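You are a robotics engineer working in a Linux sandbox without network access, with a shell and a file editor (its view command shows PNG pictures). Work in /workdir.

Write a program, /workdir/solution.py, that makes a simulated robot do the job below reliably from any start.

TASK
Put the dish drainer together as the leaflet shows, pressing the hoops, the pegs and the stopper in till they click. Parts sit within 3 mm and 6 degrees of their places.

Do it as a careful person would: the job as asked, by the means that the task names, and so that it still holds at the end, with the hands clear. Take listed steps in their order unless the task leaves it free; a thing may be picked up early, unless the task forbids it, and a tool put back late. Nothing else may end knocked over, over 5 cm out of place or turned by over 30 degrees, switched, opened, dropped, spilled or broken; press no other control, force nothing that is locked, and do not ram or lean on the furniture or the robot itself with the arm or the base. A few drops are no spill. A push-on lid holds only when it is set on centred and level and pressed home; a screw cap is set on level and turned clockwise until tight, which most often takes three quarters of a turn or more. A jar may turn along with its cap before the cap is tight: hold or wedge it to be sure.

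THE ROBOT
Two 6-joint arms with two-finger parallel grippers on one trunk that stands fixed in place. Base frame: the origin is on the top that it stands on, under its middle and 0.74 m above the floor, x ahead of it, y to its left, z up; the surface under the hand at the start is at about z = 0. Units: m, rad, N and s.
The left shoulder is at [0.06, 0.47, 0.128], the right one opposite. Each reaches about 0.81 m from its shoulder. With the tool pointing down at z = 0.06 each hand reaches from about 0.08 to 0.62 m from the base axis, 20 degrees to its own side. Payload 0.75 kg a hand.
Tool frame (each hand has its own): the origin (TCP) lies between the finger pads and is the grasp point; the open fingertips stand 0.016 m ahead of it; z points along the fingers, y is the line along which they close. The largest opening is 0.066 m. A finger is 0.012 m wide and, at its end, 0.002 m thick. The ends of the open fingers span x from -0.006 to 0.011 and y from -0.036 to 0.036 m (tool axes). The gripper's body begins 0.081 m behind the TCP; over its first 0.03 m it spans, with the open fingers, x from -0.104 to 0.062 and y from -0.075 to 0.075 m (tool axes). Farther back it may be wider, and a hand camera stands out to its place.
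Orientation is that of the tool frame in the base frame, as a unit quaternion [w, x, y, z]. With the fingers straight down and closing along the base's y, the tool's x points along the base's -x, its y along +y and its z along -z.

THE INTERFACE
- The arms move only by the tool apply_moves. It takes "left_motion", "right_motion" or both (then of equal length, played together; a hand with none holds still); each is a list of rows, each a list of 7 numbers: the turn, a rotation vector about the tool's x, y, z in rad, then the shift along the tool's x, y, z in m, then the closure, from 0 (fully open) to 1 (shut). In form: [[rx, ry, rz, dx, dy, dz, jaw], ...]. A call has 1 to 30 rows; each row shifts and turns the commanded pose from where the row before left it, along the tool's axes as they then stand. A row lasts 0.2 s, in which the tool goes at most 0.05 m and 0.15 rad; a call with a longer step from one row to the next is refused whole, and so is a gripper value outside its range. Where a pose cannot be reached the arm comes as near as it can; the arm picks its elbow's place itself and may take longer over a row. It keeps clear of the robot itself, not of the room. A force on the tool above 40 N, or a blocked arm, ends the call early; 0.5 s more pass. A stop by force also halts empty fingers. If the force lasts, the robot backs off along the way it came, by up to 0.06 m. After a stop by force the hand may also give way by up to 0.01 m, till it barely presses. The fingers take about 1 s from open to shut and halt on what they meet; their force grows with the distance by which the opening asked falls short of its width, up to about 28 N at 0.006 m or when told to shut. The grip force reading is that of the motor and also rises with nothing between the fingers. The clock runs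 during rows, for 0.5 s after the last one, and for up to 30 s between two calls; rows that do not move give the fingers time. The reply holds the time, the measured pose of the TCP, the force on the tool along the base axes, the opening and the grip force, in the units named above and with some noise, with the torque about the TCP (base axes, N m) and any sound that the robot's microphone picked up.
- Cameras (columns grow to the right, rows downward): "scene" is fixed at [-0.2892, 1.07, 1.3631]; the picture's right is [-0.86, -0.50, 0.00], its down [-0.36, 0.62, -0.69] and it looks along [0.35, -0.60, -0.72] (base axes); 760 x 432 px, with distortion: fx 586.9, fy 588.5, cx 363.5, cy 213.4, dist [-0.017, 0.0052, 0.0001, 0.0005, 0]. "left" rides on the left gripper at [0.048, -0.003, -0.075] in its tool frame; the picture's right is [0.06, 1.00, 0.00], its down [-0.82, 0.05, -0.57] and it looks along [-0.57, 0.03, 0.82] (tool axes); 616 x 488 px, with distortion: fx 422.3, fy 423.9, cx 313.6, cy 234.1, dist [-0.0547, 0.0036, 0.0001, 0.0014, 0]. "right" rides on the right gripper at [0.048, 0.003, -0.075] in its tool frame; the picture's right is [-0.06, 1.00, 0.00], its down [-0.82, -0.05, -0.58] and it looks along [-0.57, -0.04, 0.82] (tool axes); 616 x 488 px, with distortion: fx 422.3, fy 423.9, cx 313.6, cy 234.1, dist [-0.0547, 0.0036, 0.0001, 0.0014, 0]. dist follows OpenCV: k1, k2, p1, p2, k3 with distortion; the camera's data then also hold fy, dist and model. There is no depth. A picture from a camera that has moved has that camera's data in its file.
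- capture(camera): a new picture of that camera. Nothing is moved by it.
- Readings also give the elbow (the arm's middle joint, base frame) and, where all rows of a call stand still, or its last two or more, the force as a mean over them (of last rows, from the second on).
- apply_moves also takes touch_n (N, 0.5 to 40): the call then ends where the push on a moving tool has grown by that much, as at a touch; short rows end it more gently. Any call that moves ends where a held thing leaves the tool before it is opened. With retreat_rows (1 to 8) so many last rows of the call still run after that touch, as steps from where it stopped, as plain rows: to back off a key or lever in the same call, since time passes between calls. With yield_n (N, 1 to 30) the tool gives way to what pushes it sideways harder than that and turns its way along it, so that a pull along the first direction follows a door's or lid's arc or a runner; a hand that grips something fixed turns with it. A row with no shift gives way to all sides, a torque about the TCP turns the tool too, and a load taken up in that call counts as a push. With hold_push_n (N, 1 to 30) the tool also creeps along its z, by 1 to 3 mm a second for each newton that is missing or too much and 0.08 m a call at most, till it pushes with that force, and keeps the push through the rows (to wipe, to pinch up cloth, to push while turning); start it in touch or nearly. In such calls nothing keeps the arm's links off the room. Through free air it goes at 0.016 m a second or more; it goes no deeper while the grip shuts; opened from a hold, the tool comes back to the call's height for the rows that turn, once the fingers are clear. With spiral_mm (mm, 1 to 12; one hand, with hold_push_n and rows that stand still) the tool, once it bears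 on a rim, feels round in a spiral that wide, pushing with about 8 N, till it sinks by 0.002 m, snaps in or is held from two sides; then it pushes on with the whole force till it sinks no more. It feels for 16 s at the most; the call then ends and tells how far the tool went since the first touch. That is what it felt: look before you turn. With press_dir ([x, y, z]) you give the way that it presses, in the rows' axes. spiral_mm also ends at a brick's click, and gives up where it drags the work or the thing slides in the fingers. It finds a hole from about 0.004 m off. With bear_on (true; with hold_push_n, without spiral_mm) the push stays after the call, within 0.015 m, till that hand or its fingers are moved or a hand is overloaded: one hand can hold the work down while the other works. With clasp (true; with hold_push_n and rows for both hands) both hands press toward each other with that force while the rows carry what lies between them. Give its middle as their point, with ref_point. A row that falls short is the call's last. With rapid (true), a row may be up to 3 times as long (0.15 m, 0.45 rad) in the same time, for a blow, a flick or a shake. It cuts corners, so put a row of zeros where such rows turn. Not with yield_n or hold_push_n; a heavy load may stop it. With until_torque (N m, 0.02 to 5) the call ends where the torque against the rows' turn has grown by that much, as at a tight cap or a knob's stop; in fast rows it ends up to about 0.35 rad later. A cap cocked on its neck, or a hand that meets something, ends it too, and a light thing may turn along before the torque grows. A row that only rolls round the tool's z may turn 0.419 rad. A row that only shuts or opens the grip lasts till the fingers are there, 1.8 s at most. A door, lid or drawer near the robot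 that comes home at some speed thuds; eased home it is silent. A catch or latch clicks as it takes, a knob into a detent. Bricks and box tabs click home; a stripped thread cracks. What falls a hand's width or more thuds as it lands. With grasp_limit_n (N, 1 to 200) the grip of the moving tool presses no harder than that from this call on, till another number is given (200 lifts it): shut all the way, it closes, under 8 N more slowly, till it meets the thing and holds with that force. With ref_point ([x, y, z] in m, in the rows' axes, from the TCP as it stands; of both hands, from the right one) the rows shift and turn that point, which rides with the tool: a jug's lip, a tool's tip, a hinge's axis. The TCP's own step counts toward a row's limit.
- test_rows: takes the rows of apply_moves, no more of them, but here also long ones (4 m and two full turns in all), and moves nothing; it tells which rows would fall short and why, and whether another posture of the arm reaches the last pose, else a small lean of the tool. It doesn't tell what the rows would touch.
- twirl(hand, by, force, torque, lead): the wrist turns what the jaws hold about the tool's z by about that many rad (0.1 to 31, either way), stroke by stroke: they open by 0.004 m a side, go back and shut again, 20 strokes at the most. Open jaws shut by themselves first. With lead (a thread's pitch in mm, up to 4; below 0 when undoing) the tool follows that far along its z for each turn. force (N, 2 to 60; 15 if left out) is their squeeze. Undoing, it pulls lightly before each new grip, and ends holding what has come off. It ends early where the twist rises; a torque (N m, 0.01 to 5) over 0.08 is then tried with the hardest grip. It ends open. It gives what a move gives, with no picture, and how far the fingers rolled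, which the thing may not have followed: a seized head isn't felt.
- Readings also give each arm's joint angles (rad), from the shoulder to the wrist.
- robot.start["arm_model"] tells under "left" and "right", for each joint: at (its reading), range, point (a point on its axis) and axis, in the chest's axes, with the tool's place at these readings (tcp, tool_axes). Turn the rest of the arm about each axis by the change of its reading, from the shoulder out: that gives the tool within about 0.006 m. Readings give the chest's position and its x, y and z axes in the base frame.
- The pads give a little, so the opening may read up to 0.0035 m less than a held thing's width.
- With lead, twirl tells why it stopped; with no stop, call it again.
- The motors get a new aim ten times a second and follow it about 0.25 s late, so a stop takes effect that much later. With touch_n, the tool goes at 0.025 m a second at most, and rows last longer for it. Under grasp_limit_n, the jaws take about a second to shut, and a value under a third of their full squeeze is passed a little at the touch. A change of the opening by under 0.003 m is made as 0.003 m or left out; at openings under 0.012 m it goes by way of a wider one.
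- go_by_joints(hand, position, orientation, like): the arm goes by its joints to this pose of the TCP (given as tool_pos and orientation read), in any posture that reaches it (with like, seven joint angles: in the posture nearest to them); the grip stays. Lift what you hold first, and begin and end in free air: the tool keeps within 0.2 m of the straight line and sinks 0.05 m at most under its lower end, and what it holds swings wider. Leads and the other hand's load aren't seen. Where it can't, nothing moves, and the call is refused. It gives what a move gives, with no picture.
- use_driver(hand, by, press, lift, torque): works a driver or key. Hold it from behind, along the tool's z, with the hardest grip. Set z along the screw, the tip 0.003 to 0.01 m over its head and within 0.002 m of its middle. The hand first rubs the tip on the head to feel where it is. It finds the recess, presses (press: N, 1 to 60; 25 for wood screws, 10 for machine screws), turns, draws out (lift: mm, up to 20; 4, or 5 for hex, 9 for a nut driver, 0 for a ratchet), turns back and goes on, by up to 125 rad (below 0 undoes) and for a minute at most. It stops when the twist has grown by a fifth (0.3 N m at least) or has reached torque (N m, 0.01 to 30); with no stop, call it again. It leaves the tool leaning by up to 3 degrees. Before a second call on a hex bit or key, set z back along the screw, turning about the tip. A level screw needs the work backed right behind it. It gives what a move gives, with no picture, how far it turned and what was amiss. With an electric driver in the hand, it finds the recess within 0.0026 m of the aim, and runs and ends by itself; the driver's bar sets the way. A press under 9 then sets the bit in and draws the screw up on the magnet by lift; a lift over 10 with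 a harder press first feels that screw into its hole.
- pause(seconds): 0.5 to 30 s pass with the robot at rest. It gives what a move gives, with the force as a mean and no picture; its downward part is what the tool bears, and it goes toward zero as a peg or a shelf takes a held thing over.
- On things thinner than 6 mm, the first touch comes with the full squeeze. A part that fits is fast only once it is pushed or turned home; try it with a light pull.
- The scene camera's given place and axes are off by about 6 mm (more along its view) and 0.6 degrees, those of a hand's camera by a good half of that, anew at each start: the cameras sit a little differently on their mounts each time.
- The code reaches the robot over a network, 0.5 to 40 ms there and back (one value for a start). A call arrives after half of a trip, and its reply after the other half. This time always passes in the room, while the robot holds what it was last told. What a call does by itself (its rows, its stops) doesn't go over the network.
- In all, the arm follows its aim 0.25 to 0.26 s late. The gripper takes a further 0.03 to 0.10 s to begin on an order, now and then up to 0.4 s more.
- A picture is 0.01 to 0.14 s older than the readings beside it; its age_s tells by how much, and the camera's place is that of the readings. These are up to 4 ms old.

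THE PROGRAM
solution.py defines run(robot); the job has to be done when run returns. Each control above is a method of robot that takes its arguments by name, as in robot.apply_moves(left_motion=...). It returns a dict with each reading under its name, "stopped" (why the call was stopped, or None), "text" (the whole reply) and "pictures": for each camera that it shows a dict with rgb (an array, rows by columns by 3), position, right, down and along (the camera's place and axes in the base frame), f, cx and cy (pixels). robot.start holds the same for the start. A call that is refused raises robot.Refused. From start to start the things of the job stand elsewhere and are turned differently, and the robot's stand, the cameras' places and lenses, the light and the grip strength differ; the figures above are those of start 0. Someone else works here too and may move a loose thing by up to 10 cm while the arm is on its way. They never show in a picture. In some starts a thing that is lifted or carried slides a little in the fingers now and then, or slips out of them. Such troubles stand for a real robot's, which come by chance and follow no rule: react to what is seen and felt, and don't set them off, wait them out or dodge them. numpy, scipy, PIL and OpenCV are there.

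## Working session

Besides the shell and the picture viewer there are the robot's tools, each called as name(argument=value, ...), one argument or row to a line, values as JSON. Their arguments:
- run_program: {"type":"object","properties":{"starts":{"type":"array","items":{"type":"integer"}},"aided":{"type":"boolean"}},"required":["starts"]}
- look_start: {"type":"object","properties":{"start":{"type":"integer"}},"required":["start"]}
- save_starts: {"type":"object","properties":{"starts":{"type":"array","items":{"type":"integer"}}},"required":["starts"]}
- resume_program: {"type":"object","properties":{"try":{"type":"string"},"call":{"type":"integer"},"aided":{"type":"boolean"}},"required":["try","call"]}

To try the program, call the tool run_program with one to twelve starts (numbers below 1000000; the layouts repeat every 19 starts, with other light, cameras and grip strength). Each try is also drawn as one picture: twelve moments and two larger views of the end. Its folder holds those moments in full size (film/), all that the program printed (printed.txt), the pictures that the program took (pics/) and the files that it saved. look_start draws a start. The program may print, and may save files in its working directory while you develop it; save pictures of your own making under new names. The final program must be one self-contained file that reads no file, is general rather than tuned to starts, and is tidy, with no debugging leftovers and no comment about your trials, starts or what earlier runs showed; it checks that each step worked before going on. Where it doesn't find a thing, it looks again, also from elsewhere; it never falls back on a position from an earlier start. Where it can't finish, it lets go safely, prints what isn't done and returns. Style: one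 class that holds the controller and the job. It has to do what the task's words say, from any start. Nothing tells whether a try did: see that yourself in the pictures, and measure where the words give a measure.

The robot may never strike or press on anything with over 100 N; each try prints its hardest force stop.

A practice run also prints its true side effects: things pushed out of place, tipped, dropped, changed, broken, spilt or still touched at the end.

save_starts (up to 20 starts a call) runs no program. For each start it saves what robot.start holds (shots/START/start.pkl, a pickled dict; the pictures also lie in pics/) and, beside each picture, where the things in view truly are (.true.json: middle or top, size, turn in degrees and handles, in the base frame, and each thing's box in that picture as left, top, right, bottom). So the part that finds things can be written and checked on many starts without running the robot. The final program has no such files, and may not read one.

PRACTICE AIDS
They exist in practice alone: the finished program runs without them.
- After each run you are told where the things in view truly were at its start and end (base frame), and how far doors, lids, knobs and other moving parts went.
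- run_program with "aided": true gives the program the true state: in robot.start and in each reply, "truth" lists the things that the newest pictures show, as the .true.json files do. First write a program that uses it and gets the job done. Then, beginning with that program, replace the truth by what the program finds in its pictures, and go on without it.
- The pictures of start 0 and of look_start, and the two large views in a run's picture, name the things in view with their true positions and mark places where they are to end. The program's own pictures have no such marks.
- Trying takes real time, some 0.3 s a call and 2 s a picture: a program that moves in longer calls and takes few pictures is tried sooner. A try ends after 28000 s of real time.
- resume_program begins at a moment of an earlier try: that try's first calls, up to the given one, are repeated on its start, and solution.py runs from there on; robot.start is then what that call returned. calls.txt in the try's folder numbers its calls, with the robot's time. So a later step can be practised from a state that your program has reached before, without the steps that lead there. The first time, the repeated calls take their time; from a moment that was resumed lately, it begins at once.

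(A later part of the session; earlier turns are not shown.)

```bash
cd /workdir; cat src/f_job.py
```

```text
# ------------------------------------------------------------------ the job

HOME = {"left": np.array([-0.7, -0.45, 1.75, 0, 1.84, 0]),
        "right": np.array([0.7, -0.45, 1.75, 0, 1.84, 0])}
# How far off the joints' zeros, the camera's mount and the shoulder's place may be.
ERROR_SPREAD = np.r_[np.array([0.6, 0.6, 0.8, 2.5, 2.5, 2.5]) * DEG,
                     mm(3.5, 3.5, 3.5), np.full(3, 0.35 * DEG), mm(4, 4, 2), np.full(3, 0.3 * DEG)]
FLAT = stiffness(mm(20, 20, 1.5), np.array([0.3, 0.3, 6]) * DEG)
LAG_LEEWAY = np.array([0.01, 0.03, 0.02, 0.015, 0.015, 0.012])
HOVER, LIFT = 0.012, 0.04
TOUCH = 9.0
UNITS = np.repeat((1 / MM, 1 / DEG), 3)


class Setback(Exception):
    """A step did not work out and may be tried again."""


class Job:
    """Controls the two arms and puts the drainer together."""

    def __init__(self, robot):
        self.robot = robot
        self.random = np.random.default_rng(1)
        self.arms = self.left, self.right = [self.new_arm(hand) for hand in HANDS]
        self.left.other, self.right.other = self.right, self.left
        self.fixtures = {"robot": (STAND, np.eye(4)), "unseen": (UNSEEN, np.eye(4))}
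        self.base = self.last_seen = None
        self.parts, self.steps = [], leaflet_steps()
        self.take_readings(robot.start)

    def new_arm(self, hand):
        picture = self.robot.start["pictures"][hand]
        mount = inv(read_tool(self.robot.start, hand)) @ camera_pose(picture)
        return Record(hand=hand, offsets=np.zeros(6), lag=np.zeros((2, 6)), way=np.zeros(6),
                      aim=None, closure=0.0, stopped=False,
                      given_root=SHOULDER[hand], root=SHOULDER[hand],
                      given_mount=mount, mount=mount, view=make_view(picture, mount), held=None)

    # -------------------------------------------------------------- moving

    def take_readings(self, reply):
        self.reply = reply
        for arm in self.arms:
            arm.q = solve_joints(arm.given_root, read_tool(reply, arm.hand)) + arm.offsets
            arm.tool = tool_at(arm.root, arm.q)
            arm.opening = max(reply[arm.hand + "_opening"], 0.0)
            if arm.held:
                arm.held.pose = arm.tool @ arm.held.in_hand

    def lags(self, arm, q):
        return rest_lags(arm.root, q) + arm.lag

    def slack_aim(self, arm):
        """The command under which the arm stays where it is without pushing."""
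        return arm.q - arm.offsets - self.lags(arm, arm.q).mean(0)

    def regain_aim(self, arm):
        """Gives the arm an absolute command, so that it is known where the next rows start."""
        aim = self.slack_aim(arm)
        M = tool_at(arm.given_root, aim)
        self.take_readings(self.robot.go_by_joints(
            hand=arm.hand, position=M[:3, 3].tolist(),
            orientation=np.roll(Rotation.from_matrix(M[:3, :3]).as_quat(), 1).tolist(),
            like=self.reply[arm.hand + "_joint angles"]))
        arm.aim = aim

    def send(self, arm, aims, **options):
        """Commands a run of joint angles, one row each."""
        aims = np.vstack([arm.aim, aims])
        jumps = gap(tool_at(arm.root, aims[1:]), tool_at(arm.root, aims[:-1]))
        splits = np.maximum(length(jumps[:, :3]) / 0.046, length(jumps[:, 3:]) / 0.14) // 1 + 1
        aims = np.vstack([aims[0]] + [np.linspace(a, b, int(n) + 1)[1:]
                                      for a, b, n in zip(aims, aims[1:], splits)])
        poses = tool_at(arm.given_root, aims)
        steps = inv(poses[:-1]) @ poses[1:]
        rows = np.c_[rotvec(steps[:, :3, :3]), steps[:, :3, 3], np.full(len(steps), arm.closure)]
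        for first in range(0, len(rows), 30):
            self.take_readings(self.robot.apply_moves(
                **{arm.hand + "_motion": rows[first:first + 30].tolist()}, **options))
            arm.aim = aims[min(first + 30, len(rows))]
            if self.reply["stopped"]:
                arm.aim, arm.stopped = arm.q - arm.offsets, True
                raise Setback(f"the {arm.hand} arm was stopped: {self.reply['stopped']}")

    def follow(self, arm, path, learning=0.4):
        """Leads the joints through these true angles, making up for their friction."""
        lag, anchor, way, aims = arm.q - arm.offsets - arm.aim, arm.q, np.zeros(6), []
        for q, (risen, fallen) in zip(path, self.lags(arm, np.array(path))):
            moved = np.abs(q - anchor) > 0.4e-3
            way, anchor = np.where(moved, np.sign(q - anchor), way), np.where(moved, q, anchor)
            lag = np.select([way > 0, way < 0], [risen, fallen], lag.clip(risen - 0.006, fallen + 0.006))
            aims.append(q - arm.offsets - lag)
        shared = 0.5 * (np.abs(path[-1] - arm.q) > 0.02)
        self.send(arm, aims + aims[-1:])
        miss = np.clip(arm.q - path[-1], -0.012, 0.012)
        arm.lag += learning * miss * np.maximum([way > 0, way < 0], shared)
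        arm.lag = arm.lag.clip(-LAG_LEEWAY, LAG_LEEWAY)
        arm.way = np.where(way != 0, way, arm.way)

    def line(self, arm, M, pace=0.008, **options):
        """Moves the tool straight to a pose, `pace` at a row."""
        d = gap(M, arm.tool)
        n = int(max(length(d[:3]), 0.15 * length(d[3:])) / pace) + 1
        path = solve_joints(arm.root, nudge(arm.tool, np.outer(np.arange(1, n + 1) / n, d)))
        if joint_room(path).min() < -0.07:
            raise Setback(f"the {arm.hand} arm cannot reach along its way")
        self.follow(arm, path, **options)

    def trim(self, arm, M, points, weights, tries):
        """Trims the joints until the points, which ride on the tool, are where pose M has them:
        until `weights` times their errors are under one. Tells whether they got there."""
        for left in range(tries, -1, -1):
            spots = at(arm.tool, points)
            errors, turn = (at(M, points) - spots) @ weights.T, gap(M, arm.tool)[3:] / (1.1 * DEG)
            self.note("trim", left, errors.ravel(), turn)
            if max(*length(errors[:, :2]), *np.abs(errors[:, 2]), length(turn)) < 1:
                return True
            if left:
                J, share = [jacobian(arm.root, arm.q, spot) for spot in spots], len(spots) ** -0.5
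                step = surest_step(np.vstack([share * weights @ each[:3] for each in J] + [J[0][3:] / (1.1 * DEG)]),
                                   np.r_[share * errors.ravel(), turn], arm.way)
                self.note("step", step * 1e3)
                self.follow(arm, [arm.q + 0.6 * step, arm.q + step], 0.5)
        return False

    def relax(self, arm):
        self.send(arm, np.linspace(arm.aim, self.slack_aim(arm), 4)[1:])

    def set_jaws(self, arm, width, **options):
        arm.closure = float(np.clip(1 - width / OPEN, 0, 1))
        self.send(arm, [arm.aim], **options)

    # -------------------------------------------------------------- keeping clear

    def balls_of(self, arm, q=None, opening=None):
        q = arm.q if q is None else q
        hand = hand_balls(arm.opening if opening is None else opening)
        return np.concatenate([placed(tool_at(arm.root, q), hand), link_balls(arm.root, q)], -2)

    def surroundings(self, arm=None, without=(), with_other=True):
        """All that an arm has to keep clear of, or that hides things from its camera."""
        things = list(self.fixtures.values())
        if self.base is not None and "base" not in without:
            things.append((BASE, self.base))
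        things += [(part.kind.form, part.pose) for part in self.parts
                   if not any(part is skipped for skipped in without)]
        if arm is None or not with_other:
            return gather(things)
        return gather(things, self.balls_of(arm.other))

    def clearance(self, arm, Q, around, opening=None, load=None):
        """For each posture, the gap between the arm, with the balls `load` in its hand, and
        the surroundings."""
        balls = self.balls_of(arm, Q, opening)
        body, forearm = balls[:, 2 * len(FINGER_BALLS):-14], balls[:, -10:-4]
        own = length(body[:, :, None, :3] - forearm[:, None, :, :3]) - body[:, :, None, 3]
        if load is not None:
            balls = np.concatenate([balls, placed(tool_at(arm.root, Q), load)], 1)
        gaps = solid_gaps(around, balls).min(1)
        if len(around.balls):
            gaps = np.minimum(gaps, ball_gaps(balls, around.balls).min(1))
        return np.where(own.min((1, 2)) > 0.03, gaps, -0.1)

    def has_room(self, arm, opening):
        return self.clearance(arm, arm.q[None], self.surroundings(arm), opening)[0] > 8 * MM

    def load_of(self, arm):
        return placed(arm.held.in_hand, arm.held.kind.balls) if arm.held else None

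    def stations(self, arm, q):
        """Postures that draw the hand up or back from q."""
        M = tool_at(arm.root, q)
        ways = [EZ * d for d in (0.03, 0.07, 0.12, 0.18)] + [-M[:3, 2] * d for d in (0.04, 0.1)]
        leaned = q + np.outer((0.15, 0.3, 0.5), (0, -1, 0.3, 0, 0.7, 0))
        return np.vstack([solve_joints(arm.root, shift(ways) @ M), leaned])

    def route(self, arm, goal, around):
        """A way through free air to a posture, as a list of postures, or None."""
        load, ends = self.load_of(arm), np.array([arm.q, goal])
        homes = HOME[arm.hand] + np.outer((arm.q[5], goal[5]), np.eye(6)[5])
        nodes = np.vstack([self.stations(arm, arm.q), self.stations(arm, goal), homes])
        scattered = (ends[self.random.integers(2, size=150)] + (0, -0.25, 0, 0, 0, 0)
                     + self.random.normal(size=(150, 6)) * (0.3, 0.2, 0.3, 0.4, 0.4, 0.6))
        nodes = np.vstack([nodes[joint_room(nodes) > 0], scattered[joint_room(scattered) > 0][:14]])
        nodes = np.vstack([ends, nodes[self.clearance(arm, nodes, around, load=load) > 0.006]])
        room = self.clearance(arm, ends, around, load=load)
        cost = joint_distance(nodes[:, None], nodes) + 0.02
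        tested = np.zeros(cost.shape, bool)
        while True:
            way = cheapest_way(cost)
            if cost[way[:-1], way[1:]].max() > 100:
                return None
            legs = [leg for leg in zip(way, way[1:]) if not tested[leg]]
            if not legs:
                return nodes[way]
            i, j = legs[0]
            Q = np.linspace(nodes[i], nodes[j], int(cost[i, j] / 0.012) + 2)
            gaps = self.clearance(arm, Q, around, load=load)
            near = np.min(room - 1.5 * MM + 0.15 * joint_distance(Q[:, None], ends), 1)
            least = np.min(gaps, where=gaps < near, initial=1.0)
            cost[i, j] += np.interp(least, mm(3, 4, 8, 14, 24), (1000, 2, 0.6, 0.2, 0))
            cost[j, i], tested[i, j], tested[j, i] = cost[i, j], True, True

    def park(self, arm):
        if joint_distance(arm.q, HOME[arm.hand]) > 0.05:
            self.travel(arm, HOME[arm.hand], insist=False)

    def travel(self, arm, goal, insist=True):
        """Goes to a posture, slowly where it is tight; the other arm makes way if it must."""
        around = self.surroundings(arm, [arm.held])
        way = None
        if ball_gaps(self.balls_of(arm, goal), around.balls).min() > 0:
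            way = self.route(arm, goal, around)
        if way is None:
            if not insist:
                raise Setback(f"there is no free way for the {arm.hand} arm")
            self.park(arm.other)
            return self.travel(arm, goal, insist=False)
        Q = np.vstack([way[0]] + [np.linspace(a, b, int(joint_distance(a, b) / 0.006) + 2)[1:]
                                  for a, b in zip(way, way[1:])])
        gaps = minimum_filter1d(self.clearance(arm, Q, around, load=self.load_of(arm)), 9)
        steps = gap(tool_at(arm.root, Q[1:]), tool_at(arm.root, Q[:-1]))
        sweep_length = np.maximum(length(steps[:, :3]), 0.22 * length(steps[:, 3:]))
        sweep_length = np.maximum(sweep_length, 0.7 * joint_distance(Q[1:], Q[:-1]))
        clock = np.r_[0, np.cumsum(sweep_length / np.clip(0.7 * gaps[1:], 0.006, 0.028) + 1e-6)]
        ticks = np.linspace(0, clock[-1], int(clock[-1]) + 2)[1:]
        ticks = np.r_[ticks[:-1], ticks[-1] - 0.35 * ticks[0], ticks[-1] - 0.1 * ticks[0], ticks[-1]]
        self.follow(arm, np.stack([np.interp(ticks, clock, joint) for joint in Q.T], 1))

    # -------------------------------------------------------------- looking

    def look(self, arm):
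        picture = self.robot.capture(camera=arm.hand)["pictures"][arm.hand]
        given = camera_pose(picture)
        q = solve_joints(arm.given_root, given @ inv(arm.given_mount))
        arm.view = view = make_view(picture, tool_at(arm.root, q + arm.offsets) @ arm.mount)
        view.given, view.given_mount = given, inv(read_tool(self.reply, arm.hand)) @ given
        cover_fingers(view, arm.mount, arm.opening, 5)
        return view

    def viewpoints(self, arm, target, around, distance, slant, most, margin=0.02, n=3000):
        """Clear postures from which the camera looks at `target`, within these ranges of
        distance and of angle from straight down."""
        target = target + np.zeros((n, 3))
        draw = self.random.uniform
        back = (about(2, draw(-np.pi, np.pi, n))
                @ about(1, np.arccos(draw(*np.cos(slant[::-1]), n))))
        R = back @ DOWN @ about(2, draw(-np.pi, np.pi, n)) @ about(0, -(12 if arm.opening > 0.04 else 19) * DEG)
        cams = pose(R, target + back[:, :, 2] * draw(*distance, (n, 1)))
        Q = solve_joints(arm.root, cams @ inv(arm.mount))
        Q = Q[(joint_room(Q) > 0.06) & (np.abs(Q[:, 3]) < 1.7)]
        Q = Q[np.argsort(joint_distance(Q, arm.q) + draw(0, 0.5, len(Q)))[:4 * most]]
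        if not len(Q):
            return Q
        return Q[self.clearance(arm, Q, around, load=self.load_of(arm)) > margin][:most]

    # -------------------------------------------------------------- learning the arms' errors

    def calibration_misfit(self, x, sights):
        """What joint offsets, camera mounts and a base pose x leave unexplained of the sights."""
        misfit = [x[3:] / np.tile(ERROR_SPREAD, 2)]
        for arm, errors in zip(self.arms, x[3:].reshape(2, 18)):
            own = [sight for sight in sights if sight.arm is arm]
            if own:
                given, base, spot = (np.array([vars(sight)[key] for sight in own])
                                     for key in ("given", "base", "spot"))
                q = solve_joints(arm.given_root, given @ inv(arm.given_mount)) + errors[:6]
                seen = (tool_at(nudge(arm.given_root, errors[12:]), q)
                        @ nudge(arm.given_mount, errors[6:12]) @ base)
                d = gap(seen @ shift(spot), upright(x[0], x[1], BASE_LEVEL, x[2]) @ shift(spot))
                misfit.append((d / np.repeat((0.3 * MM, 0.09 * DEG), 3)).ravel())
        return np.concatenate(misfit)

    def sight_base(self, arm, unknown=False):
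        """Looks at the base and tells where it lies in the camera's frame, or gives None."""
        view = self.look(arm)
        if unknown:
            turns = about(2, np.arange(0, 360, 5) * DEG)
            places = grid((0.32, 0.03, BASE_LEVEL), (0.18, 0.15, 0), 0.009)
        else:
            turns = about(2, yaw_of(self.base) + np.arange(-10, 11, 2.5) * DEG)
            places = grid(self.base[:3, 3], 0.05, 0.005)
        found = search([view], BASE, turns, places, 8, stiffness(mm(30, 30, 15), 0.06),
                       tries=8 if unknown else 4, most=120)
        if found.hits < 170 or found.share < 0.62:
            return None
        spot = BASE.edges[samples(view, BASE, found.pose), :3].mean(0)
        return Record(arm=arm, view=view, given=view.given, mount=view.given_mount, spot=spot,
                      base=inv(view.cam) @ found.pose, pose=found.pose)

    def telling_posture(self, arm, x, sights):
        """The posture whose sight of the base would tell most about the arm's errors."""
        targets = at(self.base, self.random.uniform(-1, 1, (3000, 3)) * mm(90, 50, 0))
        Q = self.viewpoints(arm, targets, self.surroundings(arm, with_other=False), (0.17, 0.34),
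                            (0, 50 * DEG), 80, 0.04)
        cams = tool_at(arm.root, Q) @ arm.mount
        shown = [in_picture(arm.view, project(moved_view(arm.view, cam),
                                              at(self.base, BASE.edges[:, :3]))) for cam in cams]
        keep = np.mean(shown, 1) > min(0.36, np.median(np.mean(shown, 1)))
        planned = [Record(arm=arm, given=tool_at(arm.given_root, q - arm.offsets) @ arm.given_mount,
                          base=inv(cam) @ self.base, spot=np.zeros(3))
                   for q, cam in zip(Q[keep], cams[keep])]
        known, new = (approx_fprime(x, self.calibration_misfit, 1e-6, group)
                      for group in (sights, planned))
        gain = [np.linalg.slogdet(known.T @ known + J.T @ J)[1]
                for J in new[36:].reshape(-1, 6, len(x))]
        return Q[keep][np.argmax(gain - 1.5 * joint_distance(Q[keep], arm.q))]

    def calibrate(self):
        """Finds the base, and from many sights of it the errors of the joints and cameras."""
        sights, x = [], np.zeros(39)
        for arm in self.arms:
            self.park(arm.other)
            lost = True
            for _ in range(18):
                if lost:
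                    Q = self.viewpoints(arm, (0.32, 0.03, 0), self.surroundings(arm), (0.36, 0.44),
                                        (0, 35 * DEG), 1, 0.04)
                    self.travel(arm, Q[0])
                else:
                    self.travel(arm, self.telling_posture(arm, x, sights))
                sight = self.sight_base(arm, lost and not sights)
                lost = sight is None
                if lost:
                    continue
                if not sights:
                    x[:3] = *sight.pose[:2, 3], yaw_of(sight.pose)
                sight.view = None if len(sights) % 2 else sight.view
                sights.append(sight)
                own = np.array([s.mount for s in sights if s.arm is arm])
                arm.given_mount = nudge(own[0], gap(own, own[0]).mean(0))
                solution = least_squares(self.calibration_misfit, x, args=(sights,), x_scale=0.01,
                                         loss="soft_l1", f_scale=2)
                x = solution.x
                for each, errors in zip(self.arms, x[3:].reshape(2, 18)):
                    each.offsets, each.mount = errors[:6], nudge(each.given_mount, errors[6:12])
                    each.root = nudge(each.given_root, errors[12:])
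                self.base = upright(x[0], x[1], BASE_LEVEL, x[2])
                self.fixtures["unseen"] = unseen_beside(self.base), np.eye(4)
                self.take_readings(self.reply)
                self.note("calibrate", arm.hand, len(own), x, solution.fun)
                if len(own) >= 9:
                    break
        return [moved_view(sight.view, self.base @ inv(sight.base)) for sight in sights if sight.view]
```

```bash
cd /workdir; cat src/g_find.py src/h_hands.py
```

```text
    # -------------------------------------------------------------- finding things

    def scan(self, arm, spots, times=3):
        """Pictures from above, till most of the spots have shown in a few of them."""
        views, shown = [], np.zeros(len(spots))
        while len(views) < 3 * times and np.mean(shown >= times) < 0.88:
            need = 0.4 ** shown
            targets = spots[self.random.choice(len(spots), 3000, p=need / need.sum())]
            Q = self.viewpoints(arm, targets, self.surroundings(arm), (0.26, 0.38), (0, 35 * DEG),
                                100, 0.03)
            if not len(Q):
                break
            sees = np.array([in_picture(arm.view, project(moved_view(arm.view, cam), spots), 15)
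                             & (length(spots - cam[:3, 3]) < 0.48)
                             for cam in tool_at(arm.root, Q) @ arm.mount])
            best = np.argmax(sees @ need / need.sum() - 0.15 * joint_distance(Q, arm.q))
            self.travel(arm, Q[best])
            views.append(self.look(arm))
            shown += sees[best]
        return views

    def add_part(self, kind, M):
        self.parts.append(Record(kind=kind, pose=M, in_hand=None, setting=0.0, seat=None))
        self.note("found", kind.name, M[:3, 3], M[:3, 2])

    def forget(self, part):
        self.parts = [other for other in self.parts if other is not part]
        self.last_seen = part.pose[:3, 3]

    def find_board(self, name, form, views, middle):
        """Finds the tray or the rack, and the parts that stand on it."""
        found = search(views, form, about(2, np.arange(0, 180, 5) * DEG), grid(middle, 0.13, 0.008),
                       8, FLAT, most=70)
        self.note("board", name, found.hits, found.share)
        if found.hits < 80 or found.share < 0.5:
            return False
        ways = []
        for M in found.pose @ pose(about(2, np.array([0, np.pi]))):
            fits = [(kind, fit(views, kind.form, M @ stand, stiffness(2 * MM, 2 * DEG),
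                               gather([(form, M)]), (4, 3, 2, 2))) for kind, stand in STANDS[name]]
            ways.append((M, [(kind, f.pose) for kind, f in fits if f.share > 0.66 and f.hits > 25]))
        M, standing = max(ways, key=lambda way: len(way[1]))
        self.fixtures[name] = form, M
        for kind, M in standing:
            self.add_part(kind, M)
        return True

    def find_loose(self, kind, views, middle, reach):
        """Looks for a part that lies or stands by itself."""
        around = self.surroundings()
        if kind is HOLDER:
            places = grid(middle + mm(0, 0, 53), np.r_[reach, 0], 0.007)
            places = places[solid_gaps(around, np.c_[places, np.full(len(places), 0.022)]) > 0]
            found = search(views, kind.form, about(2, np.arange(0, 180, 15) * DEG), places, 8,
                           stiffness(10 * MM, 12 * DEG), around, tries=8)
        else:
            places = grid(middle + mm(0, 0, 22), np.r_[reach, 0.013], 0.004)
            votes = coloured(views, RED, places, around)
            found = search(views, kind.form, directions(20 * DEG), places[votes >= 0.8 * votes.max()],
                           3, stiffness(5 * MM, 15 * DEG), around, tries=8, most=30)
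        self.note("loose", kind.name, found.hits, found.share)
        if found.share > 0.66 and found.hits > 45:
            self.add_part(kind, found.pose)

    def survey(self, views):
        """Finds the leaflet, the tray, the rack and the parts."""
        found = search(views, LEAFLET, about(2, np.arange(-12, 13, 2) * DEG),
                       grid((0.53, 0.04, 0), (0.1, 0.12, 0), 0.006), 6, FLAT, most=120)
        self.note("leaflet", found.hits, found.share, found.pose[:3, 3])
        self.fixtures["leaflet"] = LEAFLET, found.pose
        for arm, name, form, y in ((self.left, "rack", RACK, 0.36), (self.right, "tray", TRAY, -0.32)):
            middle = np.array([0.37, y, 0])
            views = self.scan(arm, grid(middle + mm(0, 0, 60), (0.2, 0.16, 0), 0.02))
            self.find_board(name, form, views, middle - mm(20, 0, 0))
            self.park(arm)
        del self.fixtures["unseen"]
        for kind in (HOLDER, HOLDER, STOPPER):
            self.find_loose(kind, views, middle, (0.24, 0.22))

    def missing(self):
        kinds = [seat.kind for seat in itertools.chain(*self.steps)]
        for part in self.parts:
            kinds.pop([kind is part.kind for kind in kinds].index(True))
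        return kinds

    def seek(self):
        middle = np.r_[self.last_seen[:2], 0] if self.last_seen is not None else np.array([0.37, -0.32, 0])
        self.last_seen = None
        arm = self.left if middle[1] > 0 else self.right
        self.park(arm.other)
        self.set_jaws(arm, OPEN)
        self.tag = "seek"
        views = self.scan(arm, grid(middle + mm(0, 0, 30), 0.14, 0.02), 4)
        self.tag = ""
        for kind in self.missing():
            if kind is HOLDER or kind is STOPPER:
                self.find_loose(kind, views, middle, (0.16, 0.16))
        for name in STANDS:
            for kind, stand in STANDS[name] if name in self.fixtures else ():
                M = self.fixtures[name][1] @ stand
                if any(kind is other for other in self.missing()) and all(
                        length(part.pose[:2, 3] - M[:2, 3]) > 0.015 for part in self.parts):
                    found = fit(views, kind.form, M, stiffness(2 * MM, 2 * DEG), self.surroundings(), (4, 3, 2, 2))
                    if found.share > 0.66 and found.hits > 25:
                        self.add_part(kind, found.pose)

    def anchor(self, view, form, M, around, prior, least):
        """Places a view's camera by what it shows of a thing that is known to be at pose M."""
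        found = fit([view], form, M, prior, around, (5, 3, 2, 2))
        self.note("anchor", found.hits, round(found.share, 2), gap(found.pose, M) * UNITS)
        if found.hits > least and found.share > 0.55:
            view.cam = M @ inv(found.pose) @ view.cam

    def anchored_look(self, arm):
        view = self.look(arm)
        self.anchor(view, BASE, self.base, self.surroundings(arm, ["base"]),
                    stiffness(1.5 * MM, 0.4 * DEG), 60)
        return view

    def observe(self, arm, part, count, keep_off=None):
        """Anchored views from the places that tell most about where a part's feet are."""
        around, views = self.surroundings(arm, [part]), []
        feet = at(part.pose, part.kind.feet)
        levers = np.array([np.c_[np.eye(3), np.cross(foot - part.pose[:3, 3], np.eye(3))]
                           for foot in feet]) * np.array([1, 1, 0.5])[:, None]
        known, floor = stiffness(3 * MM, 3 * DEG), np.linalg.inv(stiffness(0.2 * MM, 0.1 * DEG))
        obstacles = self.surroundings(arm)
        if keep_off is not None:
            obstacles.balls = np.vstack([obstacles.balls, keep_off])
        target = (feet.mean(0) + part.pose[:3, 3]) / 2
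        Q = self.viewpoints(arm, target, obstacles, (0.15, 0.3), (25 * DEG, 78 * DEG), 70, 0.018)
        tells = []
        for cam in tool_at(arm.root, Q) @ arm.mount:
            view = moved_view(arm.view, cam)
            J = expect(view, part.kind.form, samples(view, part.kind.form, part.pose, around),
                       part.pose)[2]
            tells.append(np.linalg.inv(np.linalg.inv(J.T @ J + 1e-3 * known) + floor))
        tried = np.zeros(len(Q))
        for _ in range(min(count + 3, len(Q))):
            spread = np.einsum("fij,njk,fik->n", levers, np.linalg.inv(known + tells), levers)
            best = np.argmin(np.log(spread) + 0.8 * joint_distance(Q, arm.q) + tried)
            tried[best] = np.inf
            try:
                self.travel(arm, Q[best], insist=False)
            except Setback:
                continue
            views.append(self.anchored_look(arm))
            known = known + tells[best]
            if len(views) == count:
                break
        return views

    def refit(self, part, views, arm, spread=(3 * MM, 3 * DEG)):
        """Fits a part's pose to the views of an arm, and tells whether the part was made out.
        It may have slid or turned on what it lies on, or between the pads that hold it."""
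        form, around, prior = part.kind.form, self.surroundings(arm, [part]), stiffness(*spread)
        holder = next((each for each in self.arms if each.held is part), None)
        found = fit(views, form, part.pose, prior, around, (10, 7, 5, 3, 2, 2))
        self.note("refit", part.kind.name, found.hits, round(found.share, 2), gap(found.pose, part.pose) * UNITS)
        if found.share < 0.66 and part.seat is None:
            plane = turn_onto(EZ, holder.tool[:3, 1] if holder else EZ)
            turns = rot(np.outer(np.arange(-48, 49, 6) * DEG, plane[:, 2])) @ part.pose[:3, :3]
            places = part.pose[:3, 3] + grid(np.zeros(3), 0.042 if holder else 0.03, 0.002) @ plane.T
            other = search(views, form, turns, places, 3, prior, around)
            self.note("  search", other.hits, round(other.share, 2), gap(other.pose, part.pose) * UNITS)
            if other.share > 0.7 and other.merit > 1.3 * found.merit:
                found = other
        if found.hits < 12 or found.share < 0.55:
            return False
        part.pose = found.pose
        if holder:
            part.in_hand = inv(holder.tool) @ part.pose
        return True

    # -------------------------------------------------------------- choosing grips

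    def holding_costs(self, arm, part, held, openings, rise):
        """For rows of tool poses at a part, what it costs the arm to come to each, to be there
        and to `rise` from there."""
        around = self.surroundings(without=[part])
        Q = solve_joints(arm.root, np.array([held, held @ shift(-0.02 * EZ), shift(rise * EZ) @ held,
                                             held @ shift(-STAND_OFF * EZ)]))
        room = np.where(np.abs(Q - Q[0]).max((0, 3)) < 0.9, joint_room(Q).min(0), -1)
        costs = np.where(room > 0.02, 0.6 * np.exp(-np.abs(room) / 0.12), np.inf)
        costs += 0.05 * np.abs(Q[0, ..., 3])
        gaps = np.full(costs.shape, 1.0)
        for postures in Q:
            t, g = np.nonzero(np.isfinite(costs) & (gaps > 0.5 * MM))
            if len(t):
                gaps[t, g] = np.minimum(gaps[t, g], self.clearance(arm, postures[t, g], around,
                                                                   openings[g]))
        return np.where(gaps > 0.5 * MM, costs + 0.6 * np.exp(-np.abs(gaps) / 0.005), np.inf)

    def seat_pose(self, seat):
        return (seat.host.part.pose if seat.host else self.base) @ seat.place

    def setting_costs(self, arm, part, seat, tools, openings):
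        held = (self.seat_pose(seat) @ part.kind.turns)[:, None] @ tools
        costs = self.holding_costs(arm, part, held, openings, seat.depth + HOVER)
        return costs + 0.5 * (np.arccos(-tools[:, 2, 2].clip(-1, 1)) / (45 * DEG)) ** 2

    def prospects(self, part, seat):
        """For each hand and grip, what it costs to get the part seated from there."""
        kind = part.kind
        costs = direct = {arm.hand: kind.setting + self.setting_costs(
            arm, part, seat, kind.tools, kind.openings).min(0) for arm in self.arms}
        passing = np.array([passing_costs(kind, *grip).min(0) for grip in zip(kind.tools, kind.widths)])
        for _ in range(2):
            costs = {arm.hand: np.minimum(direct[arm.hand], (passing + costs[arm.other.hand]).min(1))
                     for arm in self.arms}
        return costs

    def best_pick(self, parts, prospects):
        """The cheapest way to take up one of these parts: the part, an arm, a turn and a grip."""
        options = []
        for part, arm in itertools.product(parts, self.arms):
            kind = part.kind
            held = (part.pose @ kind.turns)[:, None] @ kind.tools
            costs = (self.holding_costs(arm, part, held, kind.openings, LIFT)
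                     + kind.costs + prospects[arm.hand])
            options.append((costs.min(), part, arm, *np.unravel_index(costs.argmin(), costs.shape)))
        cost, *choice = min(options, key=lambda option: option[0])
        if np.isinf(cost):
            raise Setback(f"no hand can take the {parts[0].kind.name} and seat it")
        self.note("pick", choice[0].kind.name, choice[1].hand, round(cost, 2), self.tell(choice[0].kind, choice[3]))
        return choice

    def meeting(self, giver, tool, opening, n=800):
        """A posture in which the giver offers its part to the other hand's grip `tool`."""
        part, taker = giver.held, giver.other
        own = inv(part.in_hand)
        across = unit(own[:3, 2] - tool[:3, 2]) * np.sign(-giver.root[1, 3])
        up = -unit(own[:3, 2] + tool[:3, 2] + 1e-3 * np.cross(across, (0.6, 0.64, 0.48)))
        R = (rot(self.random.normal(0, 0.3, (n, 3))) @ about(1, self.random.normal(-0.3, 0.8, n))
             @ np.array([np.cross(across, up), across, up]))
        M = pose(R, self.random.uniform((0.2, -0.1, 0.18), (0.4, 0.1, 0.32), (n, 3)))
        back = shift(np.outer((0, -STAND_OFF), EZ))[:, None]
        give, take = solve_joints(giver.root, M @ own @ back), solve_joints(taker.root, M @ tool @ back)
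        room = np.minimum(joint_room(give), joint_room(take)).min(0)
        costs = np.exp(-room / 0.2) + joint_distance(give[0], giver.q) + 2 * M[:, 2, 3]
        costs += 0.1 * (np.abs(give[0, :, 3]) + np.abs(take[0, :, 3]))
        around = self.surroundings(without=[part])
        for i in np.argsort(np.where(room > 0.05, costs, np.inf))[:min(40, np.sum(room > 0.05))]:
            links = [ball_gaps(link_balls(a.root, A[0, i]), self.balls_of(b, B[0, i], opening)).min()
                     for a, A, b, B in ((giver, give, taker, take), (taker, take, giver, give))]
            if min(*links, *self.clearance(giver, give[:, i], around, load=self.load_of(giver)),
                   *self.clearance(taker, take[:, i], around, OPEN)) > 0.018:
                return give[0, i]
        return None

    # -------------------------------------------------------------- taking and passing parts

    def take(self, arm, part, grip):
        """Comes to a part, looks at it once more and closes the fingers on it."""
        kind, giver = part.kind, arm.other if arm.other.held is part else None
        tool, width, opening = kind.tools[grip], kind.widths[grip], kind.openings[grip]
        before = solve_joints(arm.root, part.pose @ tool @ shift(-STAND_OFF * EZ))
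        wide = np.linspace(OPEN, opening, 4)
        gaps = self.clearance(arm, np.tile(before, (4, 1)), self.surroundings(arm), wide)
        self.set_jaws(arm, wide[np.argmax(gaps >= min(0.008, gaps.max()))])
        self.travel(arm, before, insist=giver is None)
        expected = part.pose
        if not self.refit(part, [self.look(arm)], arm, (2 * MM, 2 * DEG)):
            if not giver:
                self.forget(part)
            raise Setback(f"the {kind.name} is not where it was")
        if differ(part.pose, expected, 4 * MM, 8 * DEG):
            raise Setback(f"the {kind.name} has moved")
        self.set_jaws(arm, opening)
        goal = part.pose @ tool
        for back, pace in ((0.03, 0.01), (0.012, 0.006), (0, 0.004)):
            self.line(arm, goal @ shift(-back * EZ), pace)
        self.trim(arm, goal, mm(0, 0, 8)[None], goal[:3, :3].T / mm(1.2, 1.2, 1.2)[:, None], 4)
        self.note("at grip", gap(arm.tool, goal) * UNITS)
        self.set_jaws(arm, 0)
        self.note("shut", arm.opening, width, self.reply[arm.hand + "_finger_force"], gap(arm.tool, goal) * UNITS)
        if not max(width - 6 * MM, 0.3 * MM) < arm.opening < width + 3 * MM:
            self.draw_back(arm, max(width, arm.opening))
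            if not giver:
                self.forget(part)
            raise Setback(f"the {kind.name} is not in the fingers")
        if giver:
            giver.held = None
        arm.held, part.in_hand, part.setting = part, inv(arm.tool) @ part.pose, kind.setting[grip]
        part.width = width
        if giver:
            self.draw_back(giver, giver.opening)

    def draw_back(self, arm, width):
        """Opens the fingers a little wider than `width` and draws them back along their line."""
        arm.held = None
        self.set_jaws(arm, width + JAW_ROOM + 2 * MM)
        self.line(arm, arm.tool @ shift(-STAND_OFF * EZ), 0.008)

    def pick(self, part, arm, turn, grip):
        self.park(arm.other)
        part.pose = part.pose @ part.kind.turns[turn]
        self.take(arm, part, grip)
        self.line(arm, shift(LIFT * EZ) @ arm.tool, 0.006)

    def offer(self, giver, costs):
        """Holds the part out for the cheapest of these turns and grips of the other hand."""
        part, kind = giver.held, giver.held.kind
        for index in np.argsort(costs, axis=None)[:30]:
            turn, grip = np.unravel_index(index, costs.shape)
            if np.isinf(costs[turn, grip]):
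                break
            posture = self.meeting(giver, kind.turns[turn] @ kind.tools[grip], kind.openings[grip])
            if posture is not None:
                self.note("pass", giver.other.hand, round(costs[turn, grip], 2), self.tell(kind, grip))
                part.in_hand = part.in_hand @ kind.turns[turn]
                self.travel(giver, posture)
                return grip
        raise Setback(f"the {kind.name} cannot be passed on")

    def measure_held(self, arm, count, keep_off=None, host=None):
        """Has the other hand's camera measure how the part sits in the fingers, against the
        `host` that is to take it, if any. Tells whether it sits about as was thought."""
        part, expected = arm.held, arm.held.pose
        self.set_jaws(arm.other, OPEN if self.has_room(arm.other, OPEN) else arm.other.opening)
        views = self.observe(arm.other, part, count, keep_off)
        if host:
            self.refit(host, views, arm.other, (1.5 * MM, 0.7 * DEG))
            for view in views:
                self.anchor(view, host.kind.form, host.pose, self.surroundings(arm.other, [host]),
                            stiffness(0.5 * MM, 0.1 * DEG), 25)
        if not self.refit(part, views, arm.other):
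            raise Setback(f"the {part.kind.name} does not show in the fingers")
        return not differ(part.pose, expected, 6 * MM, 10 * DEG)

    def bring(self, arm, seat, prospects):
        """Brings the held part over its seat, by way of the other hand if that is better."""
        part, kind = arm.held, arm.held.kind
        for _ in range(6):
            tool = inv(part.in_hand)
            setting = part.setting + self.setting_costs(
                arm, part, seat, tool[None], np.array([min(part.width + JAW_ROOM, OPEN)]))[:, 0]
            passing = passing_costs(kind, tool, part.width) + prospects[arm.other.hand]
            if np.isfinite(setting.min()) and setting.min() <= passing.min():
                part.in_hand = part.in_hand @ inv(kind.turns[setting.argmin()])
                self.travel(arm, solve_joints(arm.root, self.tool_over(arm, seat, seat.depth + HOVER)))
                return arm
            grip = self.offer(arm, passing)
            if self.measure_held(arm, 2):
                arm = arm.other
                self.take(arm, part, grip)
        raise Setback(f"no grip on the {kind.name} reaches its seat")

    def tool_over(self, arm, seat, height):
        """The tool's pose that has the held part `height` over its seat."""
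        return self.seat_pose(seat) @ shift(height * EZ) @ inv(arm.held.in_hand)
```

```bash
cd /workdir; cat src/i_seat.py src/z_dev.py dev/rec.py dev/e6.py build.py show.sh off.py
```

```text
    # -------------------------------------------------------------- seating parts

    def push_of(self, arm):
        return self.reply[arm.hand + "_wrist_force"][2]

    def height_over(self, seat, part):
        """How high the part's feet are over their places."""
        return at(inv(self.seat_pose(seat)) @ part.pose, part.kind.feet.mean(0))[2] - part.kind.feet[0, 2]

    def line_up(self, arm, M, points, within):
        """Hovers so that the shoulder alone will lower the points to where pose M has them."""
        swing = jacobian(arm.root, arm.q, at(M, points.mean(0)))[:3, 1]
        swing /= swing[2]
        hover = shift(5 * MM * swing) @ M
        self.line(arm, hover, 0.003)
        shear = np.eye(3) - np.outer(swing - EZ, EZ)
        self.trim(arm, hover, points, shear / np.array([[within], [within], [3 * MM]]), 12)

    def dip(self, arm, point, level):
        """Lowers a point of the tool by the shoulder alone, and tells whether it got down to
        `level` without meeting anything."""
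        spot = at(arm.tool, point)
        start, lever = arm.q[1], -jacobian(arm.root, arm.q, spot)[2, 1]
        for beyond in mm(-4, 0, 3, 6, 9):
            q = np.where(SHOULDER_LIFT, start + (spot[2] - level + beyond) / lever, arm.q)
            self.follow(arm, np.linspace(arm.q, q, 4)[2:] if beyond < 0 else [q], 0)
            self.note("dip", (at(arm.tool, point)[2] - level) / MM, self.push_of(arm), self.tell_feet(arm))
            if at(arm.tool, point)[2] < level:
                return True
            if self.push_of(arm) > TOUCH + 3:
                break
        return False

    def press(self, arm, point, most, lowest):
        """Presses a point of the tool down, harder and harder up to the force `most`, while
        the other joints hold their angles against it. Tells whether a click was heard."""
        start, lags = arm.q, self.lags(arm, arm.q)
        give = -COMPLIANCE * jacobian(arm.root, start, at(arm.tool, point))[2]
        rest = start - arm.offsets - np.where(SHOULDER_LIFT, lags[0], lags.mean(0))
        clicked = False
        for step in range(1, 26):
            rest -= 0.5 * (arm.q - start) * (1 - SHOULDER_LIFT)
            aim = rest + give * np.where(SHOULDER_LIFT, 2.2 * step, max(self.push_of(arm) - 2, 0))
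            self.send(arm, [aim, aim])
            force = self.reply[arm.hand + "_wrist_force"]
            self.note("press", (at(arm.tool, point)[2] - lowest) / MM, np.array(force), (arm.q - start) * 1e3, arm.opening / MM, self.tell_feet(arm))
            if clicked:
                break
            clicked = "snap" in str(self.reply.get("heard"))
            if force[2] > most or length(force) > 36 or at(arm.tool, point)[2] < lowest:
                break
        self.relax(arm)
        return clicked

    def lower_into(self, arm, seat):
        """Lets the held part down into its seat, and tells whether it got to the bottom."""
        part = arm.held
        feet = at(part.in_hand, part.kind.feet)
        foot, bottom = feet.mean(0), at(self.seat_pose(seat), part.kind.feet.mean(0))[2]
        self.line_up(arm, self.tool_over(arm, seat, seat.depth), feet, seat.play)
        if not self.dip(arm, foot, bottom + seat.depth - 3.5 * MM):
            return False
        for height in np.arange(self.height_over(seat, part) - 8 * MM, -7 * MM, -8 * MM):
            self.line(arm, self.tool_over(arm, seat, max(height, 1 * MM)), 0.003, learning=0.2)
            self.note("sink", self.push_of(arm), self.tell_feet(arm))
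            if self.push_of(arm) > TOUCH + 3:
                break
        if self.height_over(seat, part) > 9 * MM:
            return False
        clicked = self.press(arm, foot, 21 if seat.clicks else TOUCH, bottom - 1.5 * MM)
        seat.home = clicked or not seat.clicks
        return clicked or self.height_over(seat, part) < (5 if seat.clicks else 2.5) * MM

    def insert(self, arm, seat):
        """Measures the held part over its seat, puts it in and lets go."""
        part = arm.held
        for attempt in range(8):
            M = self.tool_over(arm, seat, 0)
            ways = solve_joints(arm.root, np.array([M, M @ shift(-STAND_OFF * EZ)]))
            if attempt % 2 == 0 and not self.measure_held(arm, 3, self.balls_of(arm, ways).reshape(-1, 4),
                                                          seat.host and seat.host.part):
                raise Setback(f"the {part.kind.name} has shifted in the fingers")
            if self.lower_into(arm, seat):
                seat.part, part.seat = part, seat
                part.pose = self.seat_pose(seat) @ shift(np.clip(self.height_over(seat, part), 0, 1) * EZ)
                return self.draw_back(arm, part.width)
            self.note("blocked", attempt)
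            self.line(arm, shift((seat.depth + HOVER - self.height_over(seat, part)) * EZ) @ arm.tool, 0.005)
        raise Setback(f"the {part.kind.name} does not go into its seat")

    def press_home(self, seat):
        """Presses on a part with the tips of the shut fingers till it clicks."""
        part = seat.part
        for top in at(part.pose, part.kind.tops):
            tools = shift(top) @ FINGERTIPS
            tilts = np.arccos(-tools[:, 2, 2].clip(-1, 1))
            costs = np.array([self.holding_costs(arm, part, tools[None], 0 * tilts, HOVER)[0]
                              + 0.5 * joint_distance(solve_joints(arm.root, tools), arm.q)
                              for arm in self.arms]) + (tilts / (35 * DEG)) ** 2
            if np.isinf(costs.min()):
                continue
            side, best = np.unravel_index(costs.argmin(), costs.shape)
            arm, M = self.arms[side], tools[best]
            tip = at(inv(M), top)
            self.note("fingertips", arm.hand, tilts[best] / DEG, top)
            self.set_jaws(arm, 0)
            self.travel(arm, solve_joints(arm.root, shift(0.016 * EZ) @ M))
            self.line_up(arm, M, tip[None], 1 * MM)
            seat.home = self.press(arm, tip, 33, top[2] - 7 * MM)
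            self.line(arm, shift(0.03 * EZ) @ arm.tool, 0.006)
            if seat.home:
                return
        raise Setback(f"the {part.kind.name} does not click")

    def check(self, arm, seat):
        """Looks at a part that was put in, and tells whether it sits in its place. One that
        is not even near it counts as loose again."""
        part, views = seat.part, [self.anchored_look(arm)]
        for more in (0, 3):
            views += self.observe(arm, part, more) if more else []
            if seat.host:
                self.refit(seat.host.part, views, arm, (1 * MM, 0.5 * DEG))
            part.pose = self.seat_pose(seat)
            seen = self.refit(part, views, arm, (1.5 * MM, 2 * DEG))
            self.note("check", seen, gap(part.pose, self.seat_pose(seat)) * UNITS)
            if seen and not differ(part.pose, self.seat_pose(seat), (2.7 if seat.home else 6) * MM, 5 * DEG):
                if seat.home and seat.clicks:
                    part.pose = self.seat_pose(seat)
                return
        seat.home = False
        if not seen or not seat.clicks or differ(part.pose, self.seat_pose(seat), 8 * MM, 6 * DEG):
            seat.part = part.seat = None
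            if not seen:
                self.forget(part)
        raise Setback(f"the {part.kind.name} does not sit in its place")

    # -------------------------------------------------------------- the job as a whole

    def fetch(self, seat):
        """Brings a part over the seat and gives the arm that holds it."""
        arm = next((arm for arm in self.arms if arm.held), None)
        if arm:
            return self.bring(arm, seat, self.prospects(arm.held, seat))
        free = [part for part in self.parts if part.kind is seat.kind and part.seat is None]
        if not free:
            self.last_seen = None
            self.seek()
            raise Setback(f"no {seat.kind.name} is to be seen")
        prospects = self.prospects(free[0], seat)
        part, arm, turn, grip = self.best_pick(free, prospects)
        self.pick(part, arm, turn, grip)
        return self.bring(arm, seat, prospects)

    def fill(self, seat):
        watcher = self.left
        if seat.part is None:
            arm = self.fetch(seat)
            self.insert(arm, seat)
            watcher = arm.other
            self.check(watcher, seat)
        if not seat.home:
            self.press_home(seat)
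            self.check(watcher, seat)
        seat.done = True

    def recover(self):
        """Gets the arms and what is known of the table in order after a setback."""
        for arm in self.arms:
            if arm.stopped:
                self.relax(arm)
            if arm.held and arm.opening < max(arm.held.width - 6 * MM, 0.3 * MM):
                self.note("lost", arm.held.kind.name, arm.held.pose[:3, 3])
                self.forget(arm.held)
                self.draw_back(arm, arm.held.width)
            elif arm.stopped:
                self.line(arm, shift(0.03 * EZ) @ arm.tool, 0.005)
            if arm.stopped:
                self.regain_aim(arm)
                arm.stopped = False
        if self.last_seen is not None:
            self.seek()

    def run(self):
        for arm in self.arms:
            self.regain_aim(arm)
        self.survey(self.calibrate())
        for seat in itertools.chain(*self.steps):
            self.now = seat
            self.note("=====", seat.kind.name)
            if seat.host and not seat.host.done:
                continue
            for attempt in range(5):
                try:
                    if attempt:
                        self.recover()
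                    self.fill(seat)
                    break
                except Setback as setback:
                    print("SETBACK", setback)
                    if "no hand can" in str(setback) or "to be seen" in str(setback) and attempt:
                        break
            if any(arm.held for arm in self.arms):
                break
        for arm in self.arms:
            self.park(arm)
        print("NOT DONE", [seat.kind.name for seat in itertools.chain(*self.steps) if not seat.done])

    def tell(self, kind, grip):
        T = kind.tools[grip]
        return "w%.0f at %s tilt %.0f" % (kind.widths[grip] / MM, T[:3, 3] / MM, np.arccos(-T[2, 2]) / DEG)

    def tell_feet(self, arm):
        if not arm.held or not getattr(self, "now", None):
            return ""
        foot = shift(arm.held.kind.feet.mean(0))
        return gap(inv(self.seat_pose(self.now)) @ arm.held.pose @ foot, foot) * UNITS

    def note(self, *what):
        pass

import pickle, time, traceback
np.set_printoptions(precision=2, suppress=True, linewidth=200)
class Rec:
    def __init__(s, robot):
        s.robot=robot; s.start=robot.start; s.Refused=robot.Refused; s.log=[]; s.n=0
    def __getattr__(s, name):
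        def call(**kw):
            r=getattr(s.robot,name)(**kw); s.n+=1
            d={k:v for k,v in r.items() if k not in('pictures','text')}
            if name=='capture': d['pictures']={c:{k:v for k,v in p.items() if k!='rgb'} for c,p in r['pictures'].items()}
            s.log.append((name,None,d)); return r
        return call
def extra(r): return [l for l in r['text'].split('\n') if l and not l.startswith(('t:','left','right','chest'))]
class Dev(Job):
    def __init__(s, robot):
        s.views=[]; s.live=[]; s.tag=''; s.moves=[]; s.t0=time.time(); super().__init__(robot)
    def look(s, arm):
        v=super().look(arm); s.views.append(dict(n=s.robot.n,hand=arm.hand,cam=v.cam,mount=arm.mount,opening=arm.opening,tag=s.tag,tools=[a.tool for a in s.arms],openings=[a.opening for a in s.arms],base=s.base,parts=[(p.kind.name,p.pose) for p in s.parts],held=[a.held and (a.held.kind.name,a.held.pose) for a in s.arms],qs=[a.q for a in s.arms],anchored=v.cam)); v.entry=s.views[-1]; return v
    def anchor(s,view,*a):
        r=super().anchor(view,*a); view.entry['anchored']=view.cam; return r
    def send(s, arm, aims, **o):
        q0=arm.q
        try: super().send(arm,aims,**o)
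        finally:
            s.moves.append((s.robot.n,arm.hand,q0-arm.offsets,arm.q-arm.offsets,arm.aim,np.array(aims),s.tag))
            if extra(s.reply): print('   #',s.robot.n,extra(s.reply))
    def note(s,*w):
        if w[0]=='calibrate':
            x=w[3]; k=3+18*(w[1]=='right')
            if w[2]>=9: print("cal",s.robot.n,w[1],w[2],'off',x[k:k+6]/DEG,'mount',x[k+6:k+9]/MM,x[k+9:k+12]/DEG,'root',x[k+12:k+15]/MM,'base',x[:2]/MM,round(x[2]/DEG,2),'rms %.2f'%w[4][36:].std(),'%.0fs'%(time.time()-s.t0))
        else: print(s.robot.n,'%.0fs'%(time.time()-s.t0),*w)
    def dump(s):
        print('maxrss MB',__import__('resource').getrusage(0).ru_maxrss//1024,'cpu',time.process_time())
        pickle.dump(dict(start=s.robot.start,log=s.robot.log,views=s.views,fixtures={k:m for k,(f,m) in s.fixtures.items()},moves=s.moves,base=s.base,cal={a.hand:(a.offsets,a.mount,a.given_mount,a.root) for a in s.arms}),open('log.pkl','wb'))
def run(robot):
    job=Dev(Rec(robot))
    try: exp(job)
    except Exception: traceback.print_exc(file=__import__('sys').stdout)
    finally: job.dump()
DROP_LAYOUTS=[3,7,8]
BASES=np.array([[0.387, 0.067, -0.094], [0.271, 0.025, 0.175], [0.282, 0.068, 0.012], [0.34, 0.019, -0.086], [0.373, 0.055, -0.093], [0.378, 0.081, -0.091], [0.255, 0.068, 0.083], [0.295, 0.059, -0.025], [0.381, 0.073, -0.086], [0.382, 0.052, -0.091], [0.357, 0.052, 0.084], [0.382, 0.07, -0.095], [0.303, 0.07, -0.004], [0.392, 0.048, -0.089], [0.383, 0.063, -0.091], [0.327, -0.001, -0.093], [0.303, 0.067, -0.019], [0.386, 0.062, -0.087], [0.282, -0.013, -0.171]])
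def layout(job):
    b=[t for t in job.robot.start['truth'] if 'base' in t['name']][0]
    return int(np.argmin(length(BASES-np.r_[b['centre'][:2],b['yaw']/1000])))
def exp(job):
    k=layout(job); print('layout',k)
    if k not in DROP_LAYOUTS: return job.run()
    for arm in job.arms: job.regain_aim(arm)
    job.survey(job.calibrate()); S=job.steps; rng=np.random.default_rng(k)
    for seat in (S[1][1],S[2][1],S[0][0],S[3][1],S[1][2],S[4][0],S[5][0],S[2][2],S[1][0],S[3][0],S[5][1],S[4][1]):
        try:
            free=[p for p in job.parts if p.kind is seat.kind]
            if not free: continue
            zero={h:np.where(np.isfinite(seat.kind.setting),0,1)+np.arccos(-seat.kind.tools[:,2,2].clip(-1,1)) for h in HANDS}
            part,arm,turn,grip=job.best_pick(free,zero); job.pick(part,arm,turn,grip)
            a=part.pose[:3,3]; b=(job.base@(seat.host.place if seat.host else np.eye(4))@seat.place)[:3,3]; t=rng.choice([0,rng.uniform(.1,1),rng.uniform(.5,1)])
            p=a+t*(b-a); p[2]=a[2]+(0.0 if t==0 else rng.uniform(.03,.08))
            if t: job.travel(arm,solve_joints(arm.root,shift(p-a)@arm.tool))
            print('DROP',seat.kind.name,part.pose[:3,3],t); job.forget(part); arm.held=None; job.set_jaws(arm,part.width+0.012); job.line(arm,arm.tool@shift(-0.04*EZ))
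            job.fixtures['cover%d'%job.robot.n]=shape(box(mm(-100,-100,0),mm(100,100,70))),shift(np.r_[p[:2],0])
            middle=np.r_[p[:2],0]; job.last_seen=None; w=job.left if middle[1]>0 else job.right; job.park(w.other); job.set_jaws(w,OPEN)
            job.tag='drop%d %s'%(job.robot.n,seat.kind.name); job.scan(w,grid(middle+mm(0,0,30),0.14,0.02),4); job.tag=''
            job.fixtures={k:v for k,v in job.fixtures.items() if 'cover' not in k}
        except Setback as e:
            print('SETBACK',e); job.last_seen=None
            try:
                job.recover()
                for arm in job.arms:
                    if arm.held: job.forget(arm.held); job.draw_back(arm,arm.held.width)
            except Setback as e: print('SETBACK',e)
import sys,glob
def lib(): return ''.join(open(f).read() for f in sorted(glob.glob('/workdir/src/*.py')))
if __name__=='__main__':
    s=lib()
    for f in sys.argv[1:]: s+='\n'+open(f).read()
    open('/workdir/solution.py','w').write(s)
#!/bin/bash
# show.sh run pattern-to-drop
grep -v "${2:-found\|step \|anchor\|trim\|sink}" runs/$1/printed.txt | sed -E 's/([0-9]\.[0-9]{2})[0-9]+/\1/g; s/^([0-9]+) [0-9]+s /\1 /; s/  +/ /g' | cut -c1-${3:-150}
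import build,pickle,time,json,sys,glob
from mont import mont
open('/workdir/_lib.py','w').write(build.lib()); exec(compile(build.lib(),'/workdir/_lib.py','exec'))
np.set_printoptions(precision=2,suppress=True,linewidth=200)
def draw(view,things,z=1.5,around=None,crop=None,mask=True,col=(0,255,0),gamma=1):
    src=view.rgb[:,:,::-1]
    if gamma!=1: src=(255*(src/255.)**gamma).astype(np.uint8)
    im=cv2.resize(src,None,fx=z,fy=z,interpolation=cv2.INTER_CUBIC)
    for form,M in things:
        k=samples(view,form,M,around); P,out,_=edges_from(form,at(inv(M),view.cam[:3,3])); _,uv,n=edge_pixels(view,form,k,M,P[k],out[k])
        for u,m in zip(uv,n):
            t=np.array([-m[1],m[0]])*1.0; a=((u-t+0.5)*z-0.5)*16; b=((u+t+0.5)*z-0.5)*16
            cv2.line(im,tuple(a.astype(int).tolist()),tuple(b.astype(int).tolist()),col,1,cv2.LINE_AA,4)
    if mask:
        cs,_=cv2.findContours(cv2.resize((~view.free).astype(np.uint8),im.shape[1::-1],interpolation=cv2.INTER_NEAREST),cv2.RETR_LIST,cv2.CHAIN_APPROX_SIMPLE); cv2.drawContours(im,cs,-1,(255,0,255),1)
    if crop is not None:
        x,y,w,h=[int(c*z) for c in crop]; x=max(0,min(x,im.shape[1]-w)); y=max(0,min(y,im.shape[0]-h)); im=im[y:y+h,x:x+w]
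    return im
def load(path,keep=lambda d:True):
    L=pickle.load(open(path+'/log.pkl','rb')); V=[]; F=[f for f in sorted(glob.glob(path+'/pics/*.png'),key=lambda f:int(f.split('/')[-1].split('_')[0])) if '/000_' not in f]
    for d,f in zip(L['views'],F):
        if not keep(d): continue
        name,kw,r=L['log'][d['n']-1]; p=r['pictures'][d['hand']]
        if 'rgb' not in p: p=dict(p,rgb=cv2.imread(f)[:,:,::-1].copy())
        v=make_view(p,d['cam']); cover_fingers(v,d['mount'],d['opening'],4)
        v.given=camera_pose(p); v.truth=r.get('truth'); v.__dict__.update({k:x for k,x in d.items() if k!='cam'}); V.append(v)
    L['V']=V; return L
def recal(L,dz=0):
    for v in L['V']:
        off,mount,gm,root=L['cal'][v.hand]; v.q=solve_joints(SHOULDER[v.hand],v.given@inv(gm)); v.cam=shift(EZ*dz)@tool_at(root,v.q+off)@mount; v.mount=mount; cover_fingers(v,mount,v.opening,4)
```

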